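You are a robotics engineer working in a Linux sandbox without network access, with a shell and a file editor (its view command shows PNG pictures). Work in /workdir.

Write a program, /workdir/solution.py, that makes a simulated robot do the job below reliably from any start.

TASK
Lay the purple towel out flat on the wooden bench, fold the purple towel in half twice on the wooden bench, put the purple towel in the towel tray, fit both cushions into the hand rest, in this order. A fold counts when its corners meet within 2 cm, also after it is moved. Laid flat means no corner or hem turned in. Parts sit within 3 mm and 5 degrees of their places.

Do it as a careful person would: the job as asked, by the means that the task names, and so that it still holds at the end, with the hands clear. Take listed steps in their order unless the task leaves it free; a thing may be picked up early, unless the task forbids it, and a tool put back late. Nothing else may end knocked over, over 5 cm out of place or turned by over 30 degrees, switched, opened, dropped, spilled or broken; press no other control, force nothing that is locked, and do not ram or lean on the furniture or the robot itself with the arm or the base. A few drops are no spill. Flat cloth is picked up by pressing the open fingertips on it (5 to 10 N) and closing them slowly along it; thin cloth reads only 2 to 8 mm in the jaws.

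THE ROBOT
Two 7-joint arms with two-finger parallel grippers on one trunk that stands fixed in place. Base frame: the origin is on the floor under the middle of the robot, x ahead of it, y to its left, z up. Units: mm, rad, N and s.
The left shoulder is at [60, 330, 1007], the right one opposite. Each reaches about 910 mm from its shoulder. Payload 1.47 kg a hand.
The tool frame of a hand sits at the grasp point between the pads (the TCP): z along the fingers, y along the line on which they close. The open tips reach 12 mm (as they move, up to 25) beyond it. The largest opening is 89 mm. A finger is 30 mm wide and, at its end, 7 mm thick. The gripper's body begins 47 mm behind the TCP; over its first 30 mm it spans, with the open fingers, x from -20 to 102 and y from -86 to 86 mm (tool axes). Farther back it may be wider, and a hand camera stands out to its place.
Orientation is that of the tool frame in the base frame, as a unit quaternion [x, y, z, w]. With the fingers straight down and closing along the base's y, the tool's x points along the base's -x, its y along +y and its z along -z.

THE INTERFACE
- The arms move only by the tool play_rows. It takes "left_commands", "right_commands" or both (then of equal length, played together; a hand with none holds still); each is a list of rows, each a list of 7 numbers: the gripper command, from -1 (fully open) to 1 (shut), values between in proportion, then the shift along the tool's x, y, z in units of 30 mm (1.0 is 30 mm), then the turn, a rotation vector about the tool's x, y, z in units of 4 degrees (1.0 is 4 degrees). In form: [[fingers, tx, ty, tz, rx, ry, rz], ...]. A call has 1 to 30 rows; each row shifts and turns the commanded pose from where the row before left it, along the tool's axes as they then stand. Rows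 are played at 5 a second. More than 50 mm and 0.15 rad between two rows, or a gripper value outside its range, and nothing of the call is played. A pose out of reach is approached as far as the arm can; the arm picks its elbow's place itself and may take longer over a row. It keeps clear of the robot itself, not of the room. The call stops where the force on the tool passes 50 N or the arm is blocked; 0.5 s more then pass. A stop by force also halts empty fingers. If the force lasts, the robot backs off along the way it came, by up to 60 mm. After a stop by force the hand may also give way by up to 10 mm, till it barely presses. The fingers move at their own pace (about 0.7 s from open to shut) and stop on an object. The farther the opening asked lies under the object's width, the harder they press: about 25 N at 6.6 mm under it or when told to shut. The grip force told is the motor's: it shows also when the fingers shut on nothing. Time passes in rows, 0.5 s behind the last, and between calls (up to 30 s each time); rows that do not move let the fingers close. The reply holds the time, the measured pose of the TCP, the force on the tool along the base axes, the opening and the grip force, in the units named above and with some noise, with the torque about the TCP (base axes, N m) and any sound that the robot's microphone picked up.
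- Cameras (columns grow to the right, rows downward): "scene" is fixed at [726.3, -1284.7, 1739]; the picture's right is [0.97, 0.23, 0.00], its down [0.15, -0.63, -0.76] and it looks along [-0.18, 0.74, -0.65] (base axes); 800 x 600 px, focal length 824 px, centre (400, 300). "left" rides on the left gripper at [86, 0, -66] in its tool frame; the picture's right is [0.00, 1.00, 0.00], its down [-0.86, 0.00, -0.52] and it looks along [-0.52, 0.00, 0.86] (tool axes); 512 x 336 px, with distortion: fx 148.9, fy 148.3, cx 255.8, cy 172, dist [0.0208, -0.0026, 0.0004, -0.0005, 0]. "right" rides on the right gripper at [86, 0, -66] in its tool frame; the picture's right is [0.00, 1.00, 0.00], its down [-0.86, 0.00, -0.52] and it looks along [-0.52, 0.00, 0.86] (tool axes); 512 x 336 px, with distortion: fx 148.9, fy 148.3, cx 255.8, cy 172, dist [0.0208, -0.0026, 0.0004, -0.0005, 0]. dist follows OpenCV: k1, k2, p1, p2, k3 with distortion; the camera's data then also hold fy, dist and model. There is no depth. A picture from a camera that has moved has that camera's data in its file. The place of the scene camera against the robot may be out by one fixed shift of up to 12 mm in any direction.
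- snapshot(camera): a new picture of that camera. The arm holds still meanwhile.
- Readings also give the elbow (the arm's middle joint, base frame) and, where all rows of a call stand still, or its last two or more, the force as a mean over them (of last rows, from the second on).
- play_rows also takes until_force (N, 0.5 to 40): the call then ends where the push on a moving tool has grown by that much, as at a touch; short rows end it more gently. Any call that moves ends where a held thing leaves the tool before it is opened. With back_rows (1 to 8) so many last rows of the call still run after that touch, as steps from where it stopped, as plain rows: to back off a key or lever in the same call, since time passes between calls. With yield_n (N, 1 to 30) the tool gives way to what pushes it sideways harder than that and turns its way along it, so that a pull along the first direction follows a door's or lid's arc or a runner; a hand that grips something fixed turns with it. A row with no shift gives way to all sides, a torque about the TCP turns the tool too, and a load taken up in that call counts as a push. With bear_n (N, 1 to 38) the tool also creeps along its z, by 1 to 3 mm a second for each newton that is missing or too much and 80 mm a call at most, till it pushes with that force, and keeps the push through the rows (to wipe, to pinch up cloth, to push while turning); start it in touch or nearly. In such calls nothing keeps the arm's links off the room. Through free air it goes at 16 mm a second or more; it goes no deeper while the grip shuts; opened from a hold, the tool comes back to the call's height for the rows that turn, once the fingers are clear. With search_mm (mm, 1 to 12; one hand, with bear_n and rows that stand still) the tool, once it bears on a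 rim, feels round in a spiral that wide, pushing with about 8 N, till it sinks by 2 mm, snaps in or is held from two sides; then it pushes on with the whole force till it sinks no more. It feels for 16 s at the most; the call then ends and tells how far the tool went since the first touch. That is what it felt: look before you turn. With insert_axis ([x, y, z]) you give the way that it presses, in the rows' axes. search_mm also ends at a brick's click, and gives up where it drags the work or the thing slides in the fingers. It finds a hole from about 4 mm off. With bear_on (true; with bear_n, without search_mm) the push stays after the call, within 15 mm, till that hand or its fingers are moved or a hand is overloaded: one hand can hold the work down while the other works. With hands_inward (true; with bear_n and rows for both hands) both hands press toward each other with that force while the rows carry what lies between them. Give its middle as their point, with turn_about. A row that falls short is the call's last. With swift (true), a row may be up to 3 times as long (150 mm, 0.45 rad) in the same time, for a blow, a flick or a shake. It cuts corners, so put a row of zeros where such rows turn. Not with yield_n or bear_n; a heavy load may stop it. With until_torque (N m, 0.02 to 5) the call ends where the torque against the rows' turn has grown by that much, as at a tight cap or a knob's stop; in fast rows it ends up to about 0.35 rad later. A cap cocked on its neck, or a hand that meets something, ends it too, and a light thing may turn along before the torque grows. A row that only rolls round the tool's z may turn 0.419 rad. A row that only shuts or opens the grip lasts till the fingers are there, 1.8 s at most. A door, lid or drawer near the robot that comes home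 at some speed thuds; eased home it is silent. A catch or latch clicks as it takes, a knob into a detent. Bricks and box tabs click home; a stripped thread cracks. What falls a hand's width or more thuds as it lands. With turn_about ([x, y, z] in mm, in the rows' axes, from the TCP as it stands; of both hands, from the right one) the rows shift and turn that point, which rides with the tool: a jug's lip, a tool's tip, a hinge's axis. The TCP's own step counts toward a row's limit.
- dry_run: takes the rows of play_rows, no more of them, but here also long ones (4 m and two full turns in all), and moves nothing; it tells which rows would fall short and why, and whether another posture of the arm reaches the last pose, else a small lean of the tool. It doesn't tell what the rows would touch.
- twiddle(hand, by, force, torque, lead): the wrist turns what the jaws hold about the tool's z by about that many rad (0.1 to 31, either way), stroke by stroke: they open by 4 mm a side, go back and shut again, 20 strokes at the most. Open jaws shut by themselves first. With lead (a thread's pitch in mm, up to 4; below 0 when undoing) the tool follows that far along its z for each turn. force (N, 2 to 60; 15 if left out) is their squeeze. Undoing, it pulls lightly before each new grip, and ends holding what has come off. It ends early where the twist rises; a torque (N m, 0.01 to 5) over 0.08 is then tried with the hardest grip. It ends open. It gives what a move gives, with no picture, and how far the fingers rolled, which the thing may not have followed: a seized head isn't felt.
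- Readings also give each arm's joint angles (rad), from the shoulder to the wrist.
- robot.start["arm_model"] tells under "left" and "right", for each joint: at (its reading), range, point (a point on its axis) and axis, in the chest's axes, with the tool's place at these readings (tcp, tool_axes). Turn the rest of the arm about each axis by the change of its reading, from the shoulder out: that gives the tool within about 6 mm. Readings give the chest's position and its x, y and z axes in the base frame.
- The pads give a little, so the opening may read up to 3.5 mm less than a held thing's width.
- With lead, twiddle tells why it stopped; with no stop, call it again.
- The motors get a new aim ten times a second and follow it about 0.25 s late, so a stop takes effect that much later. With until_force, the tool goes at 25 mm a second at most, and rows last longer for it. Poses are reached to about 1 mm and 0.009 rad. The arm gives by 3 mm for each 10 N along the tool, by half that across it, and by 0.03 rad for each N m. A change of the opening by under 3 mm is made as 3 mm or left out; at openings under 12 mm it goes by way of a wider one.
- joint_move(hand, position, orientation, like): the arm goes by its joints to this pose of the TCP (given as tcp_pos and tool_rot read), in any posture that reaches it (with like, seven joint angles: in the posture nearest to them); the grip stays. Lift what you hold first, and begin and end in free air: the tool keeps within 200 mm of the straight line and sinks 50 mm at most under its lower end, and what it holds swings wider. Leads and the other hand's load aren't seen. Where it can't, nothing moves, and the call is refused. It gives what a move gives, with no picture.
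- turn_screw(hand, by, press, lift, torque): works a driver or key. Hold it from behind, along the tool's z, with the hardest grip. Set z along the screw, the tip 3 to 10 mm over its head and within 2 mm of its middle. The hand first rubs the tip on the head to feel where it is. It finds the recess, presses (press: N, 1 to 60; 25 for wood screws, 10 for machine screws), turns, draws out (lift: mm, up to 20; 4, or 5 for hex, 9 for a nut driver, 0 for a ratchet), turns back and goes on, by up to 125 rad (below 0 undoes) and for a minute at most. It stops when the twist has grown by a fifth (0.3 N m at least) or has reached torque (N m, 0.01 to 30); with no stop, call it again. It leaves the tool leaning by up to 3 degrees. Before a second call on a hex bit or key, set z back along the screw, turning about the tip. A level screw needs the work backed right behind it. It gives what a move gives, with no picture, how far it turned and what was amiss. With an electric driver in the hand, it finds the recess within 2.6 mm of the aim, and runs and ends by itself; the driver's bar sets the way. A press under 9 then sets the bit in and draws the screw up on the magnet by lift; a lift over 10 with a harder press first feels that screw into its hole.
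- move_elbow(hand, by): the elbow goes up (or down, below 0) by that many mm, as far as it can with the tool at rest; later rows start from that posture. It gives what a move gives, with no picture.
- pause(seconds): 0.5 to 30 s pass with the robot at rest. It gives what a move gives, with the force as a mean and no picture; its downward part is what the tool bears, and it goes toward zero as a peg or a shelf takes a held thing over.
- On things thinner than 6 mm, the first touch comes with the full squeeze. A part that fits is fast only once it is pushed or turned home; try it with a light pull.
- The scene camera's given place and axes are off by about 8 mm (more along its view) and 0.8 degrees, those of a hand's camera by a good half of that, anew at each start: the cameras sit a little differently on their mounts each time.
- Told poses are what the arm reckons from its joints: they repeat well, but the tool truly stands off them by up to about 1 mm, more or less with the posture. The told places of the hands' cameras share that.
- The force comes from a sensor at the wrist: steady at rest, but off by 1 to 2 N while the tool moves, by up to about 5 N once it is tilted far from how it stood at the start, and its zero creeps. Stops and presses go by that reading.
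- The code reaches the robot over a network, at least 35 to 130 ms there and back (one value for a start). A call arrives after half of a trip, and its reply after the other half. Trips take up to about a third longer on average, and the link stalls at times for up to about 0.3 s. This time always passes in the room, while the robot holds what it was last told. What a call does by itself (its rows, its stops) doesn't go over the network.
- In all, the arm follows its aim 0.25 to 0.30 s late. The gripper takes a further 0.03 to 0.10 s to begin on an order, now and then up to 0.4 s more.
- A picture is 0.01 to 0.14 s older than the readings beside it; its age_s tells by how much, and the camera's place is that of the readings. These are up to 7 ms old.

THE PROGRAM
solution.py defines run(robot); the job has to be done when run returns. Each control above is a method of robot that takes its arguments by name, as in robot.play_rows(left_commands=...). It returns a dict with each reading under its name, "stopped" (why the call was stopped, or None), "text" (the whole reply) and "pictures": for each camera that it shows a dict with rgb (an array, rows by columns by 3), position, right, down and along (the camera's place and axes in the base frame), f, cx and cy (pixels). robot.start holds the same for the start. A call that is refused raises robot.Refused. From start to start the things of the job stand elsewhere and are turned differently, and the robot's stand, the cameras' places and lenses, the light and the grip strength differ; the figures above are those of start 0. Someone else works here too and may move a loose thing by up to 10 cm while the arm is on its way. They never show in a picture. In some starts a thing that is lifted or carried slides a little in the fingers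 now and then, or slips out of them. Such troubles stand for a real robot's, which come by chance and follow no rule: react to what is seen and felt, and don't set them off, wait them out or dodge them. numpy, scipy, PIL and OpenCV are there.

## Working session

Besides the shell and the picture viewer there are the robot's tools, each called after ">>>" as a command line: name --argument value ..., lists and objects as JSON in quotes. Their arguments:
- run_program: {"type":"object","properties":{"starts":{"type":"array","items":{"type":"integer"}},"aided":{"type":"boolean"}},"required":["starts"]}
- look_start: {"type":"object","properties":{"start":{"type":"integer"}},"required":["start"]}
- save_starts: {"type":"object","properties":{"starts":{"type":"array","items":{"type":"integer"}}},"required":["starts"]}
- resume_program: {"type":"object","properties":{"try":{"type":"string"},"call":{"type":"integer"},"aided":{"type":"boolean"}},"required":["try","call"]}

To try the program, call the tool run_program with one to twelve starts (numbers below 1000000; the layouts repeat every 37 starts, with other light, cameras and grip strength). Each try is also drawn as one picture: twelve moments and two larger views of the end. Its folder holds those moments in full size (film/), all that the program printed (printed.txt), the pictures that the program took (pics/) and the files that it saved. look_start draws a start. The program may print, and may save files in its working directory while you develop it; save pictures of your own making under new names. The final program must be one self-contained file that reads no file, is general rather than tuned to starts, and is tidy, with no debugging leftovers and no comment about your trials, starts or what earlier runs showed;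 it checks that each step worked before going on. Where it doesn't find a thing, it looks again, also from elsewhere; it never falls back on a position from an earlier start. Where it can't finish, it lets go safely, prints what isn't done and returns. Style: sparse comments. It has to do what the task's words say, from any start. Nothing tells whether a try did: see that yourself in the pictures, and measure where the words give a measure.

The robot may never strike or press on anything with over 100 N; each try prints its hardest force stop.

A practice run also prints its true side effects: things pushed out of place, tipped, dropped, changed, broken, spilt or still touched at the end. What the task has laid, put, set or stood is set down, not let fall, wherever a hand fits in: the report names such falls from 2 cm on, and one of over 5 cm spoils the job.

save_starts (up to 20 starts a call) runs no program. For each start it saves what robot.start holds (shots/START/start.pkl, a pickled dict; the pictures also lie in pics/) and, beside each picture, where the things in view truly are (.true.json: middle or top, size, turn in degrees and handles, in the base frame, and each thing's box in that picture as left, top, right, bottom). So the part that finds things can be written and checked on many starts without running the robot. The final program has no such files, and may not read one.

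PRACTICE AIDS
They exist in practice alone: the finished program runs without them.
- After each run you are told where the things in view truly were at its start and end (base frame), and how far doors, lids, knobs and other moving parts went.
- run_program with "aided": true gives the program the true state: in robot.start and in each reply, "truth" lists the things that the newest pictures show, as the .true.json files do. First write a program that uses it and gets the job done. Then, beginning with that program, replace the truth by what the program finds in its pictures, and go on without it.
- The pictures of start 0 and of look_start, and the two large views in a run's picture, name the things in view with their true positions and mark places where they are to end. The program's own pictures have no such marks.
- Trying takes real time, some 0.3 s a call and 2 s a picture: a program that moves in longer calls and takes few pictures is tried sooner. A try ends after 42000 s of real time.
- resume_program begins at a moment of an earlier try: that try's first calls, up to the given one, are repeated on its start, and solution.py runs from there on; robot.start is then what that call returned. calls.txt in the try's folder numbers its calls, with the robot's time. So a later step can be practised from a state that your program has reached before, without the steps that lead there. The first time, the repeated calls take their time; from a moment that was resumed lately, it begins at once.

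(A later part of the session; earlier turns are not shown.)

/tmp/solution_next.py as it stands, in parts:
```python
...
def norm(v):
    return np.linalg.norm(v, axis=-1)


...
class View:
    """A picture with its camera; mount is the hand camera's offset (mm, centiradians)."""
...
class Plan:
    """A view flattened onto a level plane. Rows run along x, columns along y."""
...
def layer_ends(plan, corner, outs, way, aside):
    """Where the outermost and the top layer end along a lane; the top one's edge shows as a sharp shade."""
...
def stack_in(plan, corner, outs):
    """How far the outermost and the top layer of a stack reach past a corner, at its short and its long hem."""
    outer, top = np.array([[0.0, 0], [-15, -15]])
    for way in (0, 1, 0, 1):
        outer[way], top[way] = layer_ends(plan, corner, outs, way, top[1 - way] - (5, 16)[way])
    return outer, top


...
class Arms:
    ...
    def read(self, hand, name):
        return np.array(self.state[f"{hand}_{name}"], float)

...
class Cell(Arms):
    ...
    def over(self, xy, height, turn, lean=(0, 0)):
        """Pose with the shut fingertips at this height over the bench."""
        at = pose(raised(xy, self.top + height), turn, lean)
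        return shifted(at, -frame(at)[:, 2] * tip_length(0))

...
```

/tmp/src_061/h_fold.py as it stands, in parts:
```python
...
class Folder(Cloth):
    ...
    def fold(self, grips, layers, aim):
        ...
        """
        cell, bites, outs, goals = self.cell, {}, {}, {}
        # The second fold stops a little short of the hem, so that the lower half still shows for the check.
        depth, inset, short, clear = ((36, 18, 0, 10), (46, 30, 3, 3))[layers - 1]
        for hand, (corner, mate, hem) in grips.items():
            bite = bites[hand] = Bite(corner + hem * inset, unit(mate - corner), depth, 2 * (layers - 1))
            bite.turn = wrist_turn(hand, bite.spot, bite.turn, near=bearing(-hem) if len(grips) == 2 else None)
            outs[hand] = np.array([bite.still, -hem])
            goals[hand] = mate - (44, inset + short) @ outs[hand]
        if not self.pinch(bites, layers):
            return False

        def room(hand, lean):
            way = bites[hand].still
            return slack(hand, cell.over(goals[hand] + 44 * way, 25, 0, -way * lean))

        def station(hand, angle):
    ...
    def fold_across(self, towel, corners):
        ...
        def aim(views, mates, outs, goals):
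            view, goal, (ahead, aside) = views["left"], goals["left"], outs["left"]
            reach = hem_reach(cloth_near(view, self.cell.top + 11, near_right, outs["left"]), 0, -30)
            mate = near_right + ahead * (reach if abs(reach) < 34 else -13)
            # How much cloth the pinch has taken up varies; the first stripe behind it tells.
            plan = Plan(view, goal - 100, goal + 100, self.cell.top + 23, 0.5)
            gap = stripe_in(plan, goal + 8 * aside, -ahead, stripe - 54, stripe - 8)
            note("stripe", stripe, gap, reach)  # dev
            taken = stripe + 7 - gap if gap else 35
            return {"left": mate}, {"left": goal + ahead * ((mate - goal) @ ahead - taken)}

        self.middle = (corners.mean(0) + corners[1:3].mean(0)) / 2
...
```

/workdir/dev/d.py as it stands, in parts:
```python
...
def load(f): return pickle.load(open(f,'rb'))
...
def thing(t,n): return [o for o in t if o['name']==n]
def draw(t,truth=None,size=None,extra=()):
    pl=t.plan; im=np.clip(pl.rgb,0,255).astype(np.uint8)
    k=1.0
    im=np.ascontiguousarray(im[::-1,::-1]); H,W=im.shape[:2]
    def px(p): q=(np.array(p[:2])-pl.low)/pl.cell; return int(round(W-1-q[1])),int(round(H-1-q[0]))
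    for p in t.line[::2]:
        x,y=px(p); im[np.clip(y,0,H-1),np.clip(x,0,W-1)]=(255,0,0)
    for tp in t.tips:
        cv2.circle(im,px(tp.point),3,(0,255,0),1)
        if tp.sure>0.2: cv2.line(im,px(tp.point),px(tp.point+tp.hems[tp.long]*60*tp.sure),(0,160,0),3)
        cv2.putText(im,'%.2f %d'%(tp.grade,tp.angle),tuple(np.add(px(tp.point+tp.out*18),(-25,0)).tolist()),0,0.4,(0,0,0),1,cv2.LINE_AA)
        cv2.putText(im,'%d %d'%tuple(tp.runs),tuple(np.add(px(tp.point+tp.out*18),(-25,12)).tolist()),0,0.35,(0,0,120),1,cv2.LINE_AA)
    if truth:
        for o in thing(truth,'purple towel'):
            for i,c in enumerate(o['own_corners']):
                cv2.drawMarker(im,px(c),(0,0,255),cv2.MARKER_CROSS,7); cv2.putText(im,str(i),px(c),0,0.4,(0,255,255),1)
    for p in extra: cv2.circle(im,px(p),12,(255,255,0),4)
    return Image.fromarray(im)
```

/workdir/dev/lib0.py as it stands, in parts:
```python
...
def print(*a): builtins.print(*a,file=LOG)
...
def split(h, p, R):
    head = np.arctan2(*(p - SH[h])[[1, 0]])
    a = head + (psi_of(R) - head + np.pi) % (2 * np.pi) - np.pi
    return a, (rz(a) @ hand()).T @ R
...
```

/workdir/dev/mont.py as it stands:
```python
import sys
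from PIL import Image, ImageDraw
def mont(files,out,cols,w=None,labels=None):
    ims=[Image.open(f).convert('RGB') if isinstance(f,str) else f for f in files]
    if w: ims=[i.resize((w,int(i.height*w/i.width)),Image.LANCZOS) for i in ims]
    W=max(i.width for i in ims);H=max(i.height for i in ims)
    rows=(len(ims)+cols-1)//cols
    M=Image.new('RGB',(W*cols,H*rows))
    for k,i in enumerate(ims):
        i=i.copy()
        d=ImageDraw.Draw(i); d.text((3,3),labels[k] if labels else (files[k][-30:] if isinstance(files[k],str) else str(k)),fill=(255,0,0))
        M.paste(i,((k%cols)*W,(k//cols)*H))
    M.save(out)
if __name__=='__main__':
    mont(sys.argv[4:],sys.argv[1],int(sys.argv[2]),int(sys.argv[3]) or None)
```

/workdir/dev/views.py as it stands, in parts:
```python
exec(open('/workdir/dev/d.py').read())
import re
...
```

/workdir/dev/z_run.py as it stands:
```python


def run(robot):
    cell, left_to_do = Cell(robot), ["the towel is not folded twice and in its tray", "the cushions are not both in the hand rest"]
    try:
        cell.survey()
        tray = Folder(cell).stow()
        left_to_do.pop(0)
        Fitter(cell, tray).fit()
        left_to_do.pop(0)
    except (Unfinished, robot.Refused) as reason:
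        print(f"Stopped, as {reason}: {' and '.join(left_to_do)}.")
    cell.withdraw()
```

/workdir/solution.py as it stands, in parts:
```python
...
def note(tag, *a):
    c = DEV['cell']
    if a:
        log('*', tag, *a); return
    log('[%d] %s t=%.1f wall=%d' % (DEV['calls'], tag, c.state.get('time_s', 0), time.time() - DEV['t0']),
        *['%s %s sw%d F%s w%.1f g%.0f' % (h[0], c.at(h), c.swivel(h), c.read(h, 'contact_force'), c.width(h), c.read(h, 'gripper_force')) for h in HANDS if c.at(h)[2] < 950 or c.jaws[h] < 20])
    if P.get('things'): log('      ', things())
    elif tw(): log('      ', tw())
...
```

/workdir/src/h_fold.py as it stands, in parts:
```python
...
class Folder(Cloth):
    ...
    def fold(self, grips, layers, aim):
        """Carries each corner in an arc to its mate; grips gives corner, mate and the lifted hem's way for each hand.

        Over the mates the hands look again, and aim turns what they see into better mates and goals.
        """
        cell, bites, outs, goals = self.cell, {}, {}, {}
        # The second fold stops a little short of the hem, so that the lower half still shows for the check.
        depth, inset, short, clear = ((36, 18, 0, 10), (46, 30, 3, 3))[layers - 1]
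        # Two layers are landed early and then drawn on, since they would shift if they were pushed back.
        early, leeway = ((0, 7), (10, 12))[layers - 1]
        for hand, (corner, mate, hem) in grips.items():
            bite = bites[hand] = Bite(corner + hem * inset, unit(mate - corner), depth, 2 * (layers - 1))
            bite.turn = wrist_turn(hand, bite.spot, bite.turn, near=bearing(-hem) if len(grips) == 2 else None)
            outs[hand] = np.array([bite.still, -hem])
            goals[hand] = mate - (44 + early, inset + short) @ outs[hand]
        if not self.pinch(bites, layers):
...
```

View /tmp/a.png

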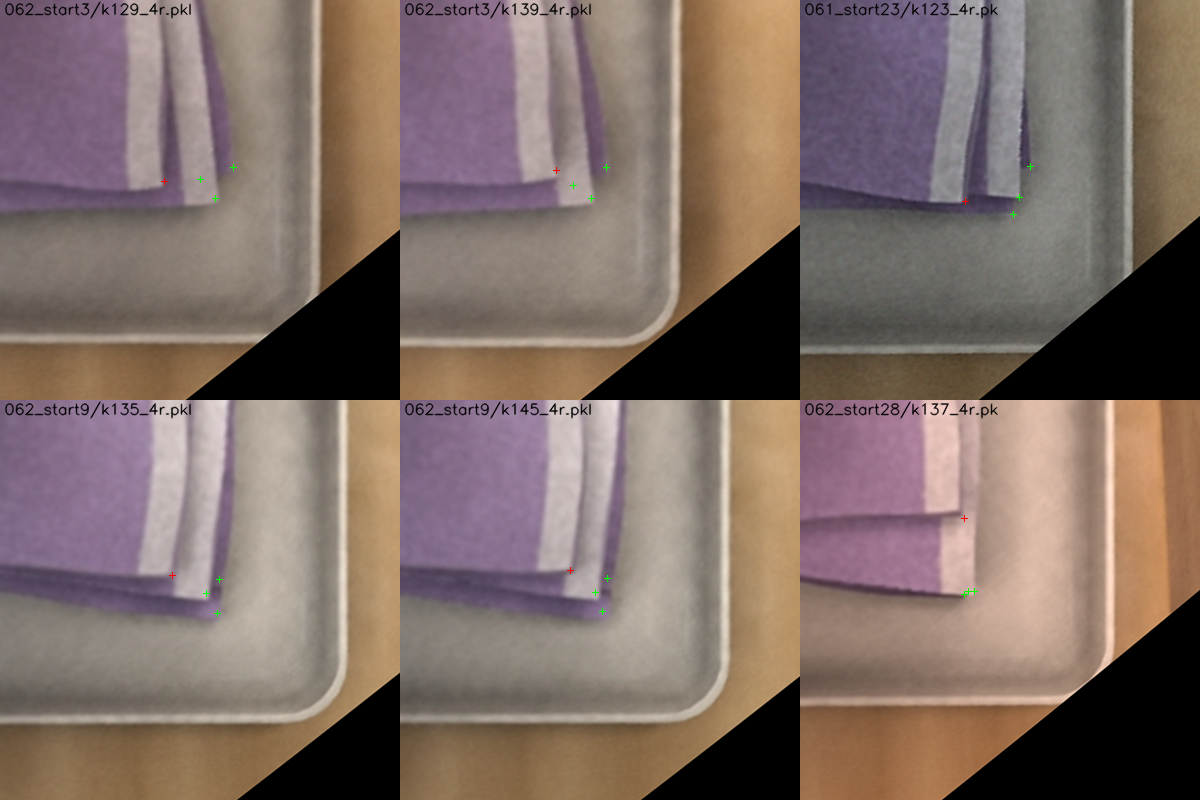

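```bash
cd /workdir && cat > /tmp/v9.py <<'E'
exec(open('/workdir/dev/d.py').read())
rows=[]
for f in sorted(glob.glob('/workdir/runs/0[46][0-3]*/k*_4r.pkl')+glob.glob('/workdir/runs/059*/k*_4r.pkl')):
    try: p,t,m,corner,outs=load(f)
    except Exception: continue
    v=View(p,m); C=np.array(thing(t,'purple towel')[0]['own_corners'],float); Q=C[:,:2]@outs.T; D=norm(Q[:,None]-Q).max()
    plan=Plan(v,corner-90,corner+90,760,.5); outer,top=stack_in(plan,corner,outs)
    far=np.subtract(*layer_ends(plan,corner,outs,0,top[1]-25)); mid=layer_ends(plan,corner,outs,0,top[1]-12)
    m0=norm(np.maximum(outer-top,(max(far,8),0))); m1=norm(np.maximum(outer-top,(max(far,8,mid[0]-top[0]),0)))
    rows.append((D,m0,m1,f.split('runs/')[1][:-7]))
for r in sorted(rows):
    if min(r[1:3])<20.5: print('%.1f %.1f %.1f %s'%r,'*' if abs(r[1]-r[2])>0.9 else '')
E
python3 /tmp/v9.py
```

```text
11.2 13.5 13.5 042_start11/k131 
12.2 11.3 11.3 041_start17/k142 
12.2 14.3 14.3 041_start0/k265 
12.5 14.5 14.5 061_start63/k142 
13.0 17.0 17.7 061_start9/k150 
13.3 13.9 13.9 041_start63/k267 
13.9 17.7 18.1 061_start9/k140 
14.0 14.6 14.6 059_start107/k129 
14.3 13.7 15.2 041_start33/k216 *
14.6 16.1 16.1 062_start10/k138 
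14.8 19.2 19.2 043_start9/k125 
15.0 17.2 17.2 041_start71/k294 
15.0 14.6 14.6 041_start71/k140 
15.1 14.3 15.2 043_start21/k122 
15.3 16.1 16.1 061_start6/k138 
15.3 14.3 14.8 042_start2/k126 
15.3 16.5 17.0 061_start33/k126 
15.3 16.2 16.2 062_start14/k124 
15.5 16.3 16.8 059_start101/k137 
15.7 18.2 18.7 041_start15/k185 
15.8 18.1 18.5 062_start9/k145 
16.2 16.8 17.8 060_start15/k134 *
16.2 17.1 18.1 060_start15/k124 *
16.2 19.5 20.8 042_start12/k122 *
17.0 18.7 18.7 060_start33/k136 
17.0 18.2 18.7 043_start14/k131 
17.1 17.0 18.0 059_start103/k135 *
17.1 15.5 16.0 041_start10/k127 
17.1 17.0 17.0 043_start18/k152 
17.2 16.1 16.1 059_start21/k118 
17.3 16.4 16.4 059_start100/k136 
17.5 16.0 16.5 062_start24/k135 
17.5 19.2 19.2 059_start106/k140 
17.7 19.1 20.0 062_start9/k135 
17.7 16.0 16.0 062_start33/k137 
18.1 18.5 20.0 042_start8/k129 *
18.2 17.8 17.8 061_start10/k139 
18.4 17.5 17.5 061_start6/k128 
18.7 17.6 17.6 059_start105/k139 
18.7 18.7 18.7 060_start14/k136 
19.0 18.0 19.0 041_start63/k124 *
19.1 19.2 19.2 060_start33/k126 
19.3 19.4 19.9 061_start28/k144 
19.4 18.8 18.8 059_start109/k137 
19.9 18.5 18.5 062_start10/k128 
19.9 19.5 20.0 060_start14/k126 
20.1 19.7 19.7 059_start100/k126 
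20.2 20.2 20.2 062_start105/k137 
20.2 20.0 20.0 042_start16/k123 
20.4 19.6 20.1 061_start10/k129 
20.6 13.0 15.5 043_start1/k124 *
21.1 16.5 16.5 042_start13/k149 
21.2 19.5 20.0 041_start28/k143 
21.6 20.1 20.1 059_start105/k129 
21.8 20.0 20.5 062_start33/k127 
21.9 15.4 18.3 061_start23/k123 *
```

```bash
cd /workdir && cp /tmp/src_061/h_fold.py src/h_fold.py && python3 - <<'E'
p='src/h_fold.py'; s=open(p).read()
def rep(a,b):
    global s
    assert s.count(a)==1,a
    s=s.replace(a,b)
rep('((36, 18, 0, 10), (46, 30, 3, 3))','((36, 18, 0, 10), (46, 30, 5, 3))')
rep('goals[hand] = mate - (44, inset + short) @ outs[hand]','goals[hand] = mate - (45, inset + short) @ outs[hand]')
rep('cell.over(goals[hand] + 44 * way, 25, 0, -way * lean)','cell.over(goals[hand] + 45 * way, 25, 0, -way * lean)')
rep('''            taken = stripe + 7 - gap if gap else 35
            return {"left": mate}, {"left": goal + ahead * ((mate - goal) @ ahead - taken)}
''','''            error = (mate - goal) @ ahead - (stripe + 6 - gap if gap else 35)
            # Setting two layers down anew shifts them against each other, so a small error is left alone.
            return {"left": mate}, {"left": goal + ahead * error * (abs(error) > 12)}
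''')
open(p,'w').write(s)
E
sed -n '/def fold_across/,/return self.fold/p' src/h_fold.py
```

```text
    def fold_across(self, towel, corners):
        near_left, near_right, far_right, far_left = corners
        stripe = FIRST_STRIPE[towel.white(near_left, far_left) > towel.white(near_right, far_right)]

        def aim(views, mates, outs, goals):
            view, goal, (ahead, aside) = views["left"], goals["left"], outs["left"]
            reach = hem_reach(cloth_near(view, self.cell.top + 11, near_right, outs["left"]), 0, -30)
            mate = near_right + ahead * (reach if abs(reach) < 34 else -13)
            # How much cloth the pinch has taken up varies; the first stripe behind it tells.
            plan = Plan(view, goal - 100, goal + 100, self.cell.top + 23, 0.5)
            gap = stripe_in(plan, goal + 8 * aside, -ahead, stripe - 54, stripe - 8)
            note("stripe", stripe, gap, reach)  # dev
            error = (mate - goal) @ ahead - (stripe + 6 - gap if gap else 35)
            # Setting two layers down anew shifts them against each other, so a small error is left alone.
            return {"left": mate}, {"left": goal + ahead * error * (abs(error) > 12)}

        self.middle = (corners.mean(0) + corners[1:3].mean(0)) / 2
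        return self.fold({"left": (near_left, near_right, unit(far_left - near_left))}, 2, aim)
```

```bash
cd /workdir; wc -l src/*; cat src/h_fold.py
```

```text
  167 src/a_vision.py
   78 src/b_plan.py
   82 src/c_things.py
  197 src/c_towel.py
  189 src/d_arms.py
  116 src/f_cell.py
  269 src/g_cloth.py
  244 src/h_fold.py
  180 src/i_cushions.py
   13 src/z_run.py
 1535 total


# For no, one and two folds: the outline's size, its leeway, how far it may stray from straight, and the least fill.
SHAPES = [((LONG - 4, SHORT - 1), (15, 11), 8.5, 0.965),
          ((LONG + 2, 136), (18, 17), 12, 0.9),
          ((203, 143), (16, 16), 13, 0.85)]


class Spoilt(Exception):
    pass


def lean_for(step, openings):
    """The hand's lean at which the inner fingertip stands this much higher than the outer one."""
    return np.degrees(np.arcsin(np.minimum(step / (openings + 7), 0.57)))


class Folder(Cloth):
    """Folds the towel twice and lays it in its tray."""

    def __init__(self, cell):
        super().__init__(cell)
        self.overhang = 0.0

    def peer(self, hand, turn, corner, layers, ahead=0):
        """Looks straight down on a stack of corners from close by."""
        cell = self.cell
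        cell.move({hand: pose(raised(corner + (ahead - LENS[0]) * ray(turn), cell.top + 85), turn)})
        return Plan(cell.picture(hand), corner - 90, corner + 90, cell.top + 5 * layers, 0.5)

    def scoop(self, pivot, inward, turn, openings, floor, leans):
        """Poses in which the inner finger stays over the pivot while the outer one slides along the floor."""
        stations = []
        for opening, level, lean in np.broadcast(openings, floor, np.radians(leans)):
            tips = raised(pivot - inward * opening / 2 * np.cos(lean), level + (7 + opening / 2) * np.sin(lean))
            at = pose(tips, turn, inward * np.degrees(lean))
            stations.append(shifted(at, -frame(at)[:, 2] * tip_length(opening)))
        return np.array(stations)

    def fold(self, grips, layers, aim):
        """Carries each corner in an arc to its mate; grips gives corner, mate and the lifted hem's way for each hand.

        Over the mates the hands look again, and aim turns what they see into better mates and goals.
        """
        cell, bites, outs, goals = self.cell, {}, {}, {}
        # The second fold stops a little short of the hem, so that the lower half still shows for the check.
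        depth, inset, short, clear = ((36, 18, 0, 10), (46, 30, 5, 3))[layers - 1]
        for hand, (corner, mate, hem) in grips.items():
            bite = bites[hand] = Bite(corner + hem * inset, unit(mate - corner), depth, 2 * (layers - 1))
            bite.turn = wrist_turn(hand, bite.spot, bite.turn, near=bearing(-hem) if len(grips) == 2 else None)
            outs[hand] = np.array([bite.still, -hem])
            goals[hand] = mate - (45, inset + short) @ outs[hand]
        if not self.pinch(bites, layers):
            return False

        def room(hand, lean):
            way = bites[hand].still
            return slack(hand, cell.over(goals[hand] + 45 * way, 25, 0, -way * lean))

        def station(hand, angle):
            bite, span = bites[hand], goals[hand] - bites[hand].spot
            height = 0.4 * norm(span) * np.sin(angle) + 3 * layers + (3.5 * layers + 3 + clear) * angle / np.pi
            spot = bite.spot + span * (1 - np.cos(angle)) / 2
            return cell.over(spot, height, bite.turn, bite.still * lean * min(np.cos(angle), 0))

        lean = next((lean for lean in range(22, 0, -2) if all(room(hand, lean) > 2 for hand in grips)), 0)
        note("lean", lean)  # dev
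        mates = {hand: mate for hand, (_, mate, _) in grips.items()}
        for angles in (np.linspace(22.5, 180, 8), [160, 180], [160, 180]):
            cell.move({hand: [station(hand, angle) for angle in np.radians(angles)] for hand in grips}, 30)
            note("down")  # dev
            if not self.holds(grips):
                break
            before, (mates, goals) = goals, aim({hand: cell.picture(hand) for hand in grips}, mates, outs, goals)
            if layers == 2: keep("d%03d_2l" % DEV["calls"], (DEV["pic"], DEV["truth"], cell.mount["left"], grips["left"][1], outs["left"], before["left"]))  # dev
            note("mate", mates, [goals[hand] - before[hand] for hand in grips])  # dev
            if all(norm(goals[hand] - before[hand]) < 7 for hand in grips):
                break
        cell.move({hand: station(hand, np.pi) for hand in grips}, 5)
        note("drawn")  # dev
        openings, floor = np.arange(8 + 5 * layers, depth + 10 + 10 * layers, 7.0), cell.top + 6 * layers + clear
        cell.trace({hand: self.scoop(goals[hand] - 2 * layers * b.still, -b.still, b.turn, openings, floor, lean)
                    for hand, b in bites.items()}, openings)
        note("opened")  # dev
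        cell.move({hand: pose(cell.at(hand)[:3] + raised(8 * b.still, 75), b.turn) for hand, b in bites.items()}, 20)
        note("released")  # dev
        for hand, bite in bites.items():
            self.check_fold(hand, bite.turn, mates[hand], outs[hand], layers)
        return True

    def check_fold(self, hand, turn, mate, outs, layers):
        """The corners have to meet; the lowest is hidden by now, but it was seen before it was covered."""
        if layers == 1:
            outs, bottom, limit, ahead = outs[::-1], (0, 0), (19, 17), 0
        else:
            bottom, limit, ahead = (-self.overhang, 0), (18, 25), 28
        outer, top = stack_in(self.peer(hand, turn, mate, 2 * layers, ahead), mate, outs)
        keep("k%03d_%d%s" % (DEV["calls"], 2 * layers, hand[0]), (DEV["pic"], DEV["truth"], self.cell.mount[hand], mate, outs))  # dev
        note("check", hand, 2 * layers, outer - top, outer - bottom)  # dev
        if norm((outer - np.minimum(top, bottom)) / limit) > 1:
            raise Spoilt
        if hand == "right":
            self.overhang = max(outer[0], 0)

    def fold_forward(self, towel, corners):
        near_left, near_right, far_right, far_left = corners

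        def aim(views, mates, outs, goals):
            mates = {hand: corner_in(views[hand], self.cell.top + 5, mates[hand], outs[hand]) for hand in HANDS}
            middle, way = sum(mates.values()) / 2, bearing(mates["left"] - mates["right"]) - 90
            # The next fold pushes the upper layer out at its end, so that layer is laid a little to the right.
            spots = {"left": np.array([41, LONG / 2 - 24.5]), "right": np.array([30, 9.5 - LONG / 2])}
            return mates, {hand: middle + turned(spots[hand], way) for hand in HANDS}

        hem = unit(far_right - far_left)
        self.middle = (corners.mean(0) + corners[:2].mean(0)) / 2
        return self.fold({"left": (far_left, near_left, hem), "right": (far_right, near_right, -hem)}, 1, aim)

    def fold_across(self, towel, corners):
        near_left, near_right, far_right, far_left = corners
        stripe = FIRST_STRIPE[towel.white(near_left, far_left) > towel.white(near_right, far_right)]

        def aim(views, mates, outs, goals):
            view, goal, (ahead, aside) = views["left"], goals["left"], outs["left"]
            reach = hem_reach(cloth_near(view, self.cell.top + 11, near_right, outs["left"]), 0, -30)
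            mate = near_right + ahead * (reach if abs(reach) < 34 else -13)
            # How much cloth the pinch has taken up varies; the first stripe behind it tells.
            plan = Plan(view, goal - 100, goal + 100, self.cell.top + 23, 0.5)
            gap = stripe_in(plan, goal + 8 * aside, -ahead, stripe - 54, stripe - 8)
            note("stripe", stripe, gap, reach)  # dev
            error = (mate - goal) @ ahead - (stripe + 6 - gap if gap else 35)
            # Setting two layers down anew shifts them against each other, so a small error is left alone.
            return {"left": mate}, {"left": goal + ahead * error * (abs(error) > 12)}

        self.middle = (corners.mean(0) + corners[1:3].mean(0)) / 2
        return self.fold({"left": (near_left, near_right, unit(far_left - near_left))}, 2, aim)

    def carry(self, towel, corners):
        """Takes the folded towel by its far side and tows it over the tray's rim; hanging free, its layers shift."""
        cell, tray, middle, depth = self.cell, self.tray, corners.mean(0), 72
        end = corners[2:].mean(0)
        inward, back = unit(middle - end), ray(wrap(tray.turn, 180) + 90)
        pivot, swing = end + inward * depth + unit(corners[2] - corners[3]) * 30, wrap(bearing(back) - bearing(inward))
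        turn = bearing(inward) + 90
        turn += wrist_turns({"right": [(pivot, turn), (tray.middle, turn + swing)]})["right"]
        openings = np.arange(88, 19, -6.0)
        # The outer finger rises a little on its way, so that the lower crease rides up into the jaws as well.
        rise = np.interp(openings, [30, 50, 68], [0, 9, 0])
        stations = self.scoop(pivot, inward, turn, openings, cell.top - 1 + rise, lean_for(13 - rise, openings))
        cell.jaws["right"], self.middle = openings[0], middle
        if cell.travel({"right": shifted(stations[0], [0, 0, 45])}) and cell.move({"right": stations[0]}, 9):
            note("down")  # dev
            cell.trace({"right": np.repeat(stations, 2, 0)}, np.repeat(openings, 2))
            cell.grip(["right"], 0)
        note("shut")  # dev
        if not 10.5 < cell.width("right") < 35:
            self.let_go({"right": inward})
            return False

        def towed(place, height, part=1.0):
            # The layers stay put as long as the bend at the fingertips stays the same.
            lean = 25 - np.degrees(np.arcsin((height - 8) / (150 - depth)))
            return cell.over(place, height, turn + swing * part, lean * turned(inward, swing * part))

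        goal, swing = tray.middle + turned(pivot - middle, swing) - 8 * back, swing - 10
        cell.move({"right": [towed(pivot - 20 * inward + 25 * (turned(back, swing * part) - back), 25, part)
                             for part in (0, 0.33, 0.67, 1)]}, 15)
        note("turned")  # dev
        cell.move({"right": towed(goal + 193 * back, 55)}, 20)
        note("gate")  # dev
        cell.move({"right": towed(goal + 45 * back, 55)}, 15)
        note("over")  # dev
        openings = openings[:1:-1]
        stations = self.scoop(goal, turned(inward, swing), turn + swing, openings, cell.top + 6, lean_for(16, openings))
        cell.move({"right": stations[0]}, 10)
        note("in")  # dev
        cell.trace({"right": stations}, openings)
        note("opened")  # dev
        cell.shift(["right"], [0, 0, 70], 20)
        note("released")  # dev
        self.middle = tray.middle
        self.check_tray()
        return True

    def smooth(self, corner, way):
        """Strokes the top layer lengthwise toward its corner with one fingertip, while the other holds the towel."""
        cell, openings, pivot = self.cell, np.linspace(14, 86, 8), corner - 86 * way
        turn = wrist_turn("right", pivot, bearing(way) + 90, near=45)
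        stations = self.scoop(pivot, -way, turn, openings, cell.top + 23, lean_for(-3, openings))
        cell.jaws["right"] = openings[0]
        if cell.move({"right": [shifted(stations[0], [0, 0, 40]), stations[0]]}, 12):
            cell.trace({"right": stations}, openings)
        note("smoothed")  # dev
        cell.shift(["right"], [0, 0, 35], 15)

    def check_tray(self):
        """The towel has to lie inside the tray with its corners together; a top layer that crept back is smoothed."""
        for smoothed in (False, True):
            try:
                self.tray = tray = self.cell.locate(tray_in, "towel tray", 300, self.tray.middle)[0]
            except Unfinished:
                # A towel that lies over the rim hides the tray's outline.
                break
            keep_pic("tray")  # dev
            towel, outs = self.look(4), ray(wrap(tray.turn, 180) + np.array([180, 90]))
            note("inside", np.abs(tray.own(towel.line)).max(0) - TRAY[:2] / 2, tray.own(towel.middle))  # dev
            if (np.abs(tray.own(towel.line)) > TRAY[:2] / 2 - 4).any():
                break
            corner = towel.quad()[0][0] + 15 * outs[0]
            plan = self.peer("right", 125, corner, 4)
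            outer, top = stack_in(plan, corner, outs)
            # A layer that stops well short of the long hem shows only farther in, and a small step hardly at all.
            farther = np.subtract(*layer_ends(plan, corner, outs, 0, top[1] - 25))
            stagger = np.maximum(outer - top, (max(farther, 8), 0))
            keep("k%03d_4r" % DEV["calls"], (DEV["pic"], DEV["truth"], self.cell.mount["right"], corner, outs))  # dev
            note("check", "right", 4, outer - top, farther)  # dev
            if norm(stagger) <= (18 if smoothed else 17):
                return
            if smoothed or norm(stagger - (5, 0)) > 18:
                break
            self.smooth(corner + (top - (16, 20)) @ outs, outs[0])
        raise Spoilt

    def stow(self):
        """Looks, then takes the next step that the towel's shape allows; a spoilt fold is opened again."""
        steps, done = (self.fold_forward, self.fold_across, self.carry), 0
        for _ in range(120):
            if done == 2:
                self.tray = self.cell.locate(tray_in, "towel tray", 330, self.tray and self.tray.middle)[0]
            towel = self.look(2 ** done)
            corners = towel.shaped(*SHAPES[done])
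            try:
                if corners is not None:
                    done += steps[done](towel, corners)
                elif done:
                    raise Spoilt
                else:
                    self.open_up(towel)
            except Spoilt:
                note("spoilt", done)  # dev
                done, self.loose = 0, ray(135 if self.in_tray(self.middle) else -135)
            if done == len(steps):
                return self.tray
        raise Unfinished("the towel would not lie evenly")
```

```bash
cd /workdir; cat /tmp/v9.py; cat dev/build.py; cat dev/e26.py; cat src/z_run.py
```

```text
exec(open('/workdir/dev/d.py').read())
rows=[]
for f in sorted(glob.glob('/workdir/runs/0[46][0-3]*/k*_4r.pkl')+glob.glob('/workdir/runs/059*/k*_4r.pkl')):
    try: p,t,m,corner,outs=load(f)
    except Exception: continue
    v=View(p,m); C=np.array(thing(t,'purple towel')[0]['own_corners'],float); Q=C[:,:2]@outs.T; D=norm(Q[:,None]-Q).max()
    plan=Plan(v,corner-90,corner+90,760,.5); outer,top=stack_in(plan,corner,outs)
    far=np.subtract(*layer_ends(plan,corner,outs,0,top[1]-25)); mid=layer_ends(plan,corner,outs,0,top[1]-12)
    m0=norm(np.maximum(outer-top,(max(far,8),0))); m1=norm(np.maximum(outer-top,(max(far,8,mid[0]-top[0]),0)))
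    rows.append((D,m0,m1,f.split('runs/')[1][:-7]))
for r in sorted(rows):
    if min(r[1:3])<20.5: print('%.1f %.1f %.1f %s'%r,'*' if abs(r[1]-r[2])>0.9 else '')
import sys,glob,re
# usage: build.py [devfile ...]   (none: final)
src=''.join(open(f).read() for f in sorted(glob.glob('/workdir/src/[a-z]_*.py')))
if len(sys.argv)>1:
    src+='\n\n'+open('/workdir/dev/hooks.py').read()
    for f in sys.argv[1:]:
        if f!='-': src+='\n\n'+open(f).read()
else:
    src=''.join(l for l in src.splitlines(True) if not l.rstrip().endswith('# dev'))
compile(src,'solution.py','exec')
open('/workdir/solution.py','w').write(src)
print(len(src.splitlines()),'lines')
_carry = Folder.carry
def trial(self, towel, corners):
    DEV['carry'] = 1; log('V', P.get('depth'), '')
    try:
        return _carry(self, towel, corners)
    except Spoilt:
        if ONCE: raise Unfinished('once')
        raise
    finally:
        DEV['carry'] = 0
Folder.carry = trial
_look = Cloth.look
def timed(self, *a):
    if self.cell.state['time_s'] > LIMIT and not DEV.get('carry') and not (a and a[0] > 1): raise Unfinished('time')
    return _look(self, *a)
Cloth.look = timed
_fit = Fitter.fit
def fit(self):
    if CUSHIONS: P['things'] = 1; _fit(self); log('FITTED')
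Fitter.fit = fit
_run = run
def run(robot):
    try:
        _run(robot)
    except Exception:
        log(traceback.format_exc())
    note('end')
LIMIT, ONCE, CUSHIONS = 170, True, False


def run(robot):
    cell = Cell(robot)
    undone = ["the towel is not folded twice and in its tray", "the cushions are not both in the hand rest"]
    try:
        cell.survey()
        tray = Folder(cell).stow()
        undone.pop(0)
        Fitter(cell, tray).fit()
    except (Unfinished, robot.Refused) as reason:
        print(f"Stopped ({reason}): {', and '.join(undone)}.")
    cell.withdraw()
```

```bash
cd /workdir; python3 - <<'E'
p='src/h_fold.py'; s=open(p).read()
s=s.replace("""            stagger = np.maximum(outer - top, (max(farther, 8), 0))
""","""            midway = layer_ends(plan, corner, outs, 0, top[1] - 12)[0] - top[0]
            stagger = np.maximum(outer - top, (max(farther, midway, 8), 0))
""")
s=s.replace('''note("check", "right", 4, outer - top, farther)''','''note("check", "right", 4, outer - top, farther, midway)''')
open(p,'w').write(s)
E
grep -n "def layer_ends" -A28 src/c_towel.py; python3 dev/build.py; grep -n 'P\.\|DEV\|note\|keep_\|close_up' solution.py; awk 'length>120' solution.py; cp solution.py /tmp/solution_063_final.py; python3 dev/build.py dev/e26.py
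```

```text
178:def layer_ends(plan, corner, outs, way, aside):
179-    """Where the outermost and the top layer end along a lane; the top one's edge shows as a sharp shade."""
180-    steps = np.arange(-60, 40, 0.5)
181-    lane = corner + steps[:, None, None] * outs[way] + (aside - np.arange(10))[:, None] * outs[1 - way]
182-    light, purple = (plan.at(layer, lane).mean(1) for layer in (plan.light, plan.purple))
183-    drop = light[:-8] - light[8:]
184-    edges = steps[4:-4][(drop > 0.1) & (drop == ndimage.maximum_filter1d(drop, 9))]
185-    last = max(steps[purple > 0.5], default=99)
186-    if abs(last) > 38.5:
187-        return 99, -99
188-    outer = max([last, *edges[edges < last + (15, 3)[way]]])
189-    return outer, min([outer, *edges[edges > outer - 45]])
190-
191-
192-def stack_in(plan, corner, outs):
193-    """How far the outermost and the top layer of a stack reach past a corner, at its short and its long hem."""
194-    outer, top = np.array([[0.0, 0], [-15, -15]])
195-    for way in (0, 1, 0, 1):
196-        outer[way], top[way] = layer_ends(plan, corner, outs, way, top[1 - way] - (5, 16)[way])
197-    return outer, top
1476 lines
1660 lines
```

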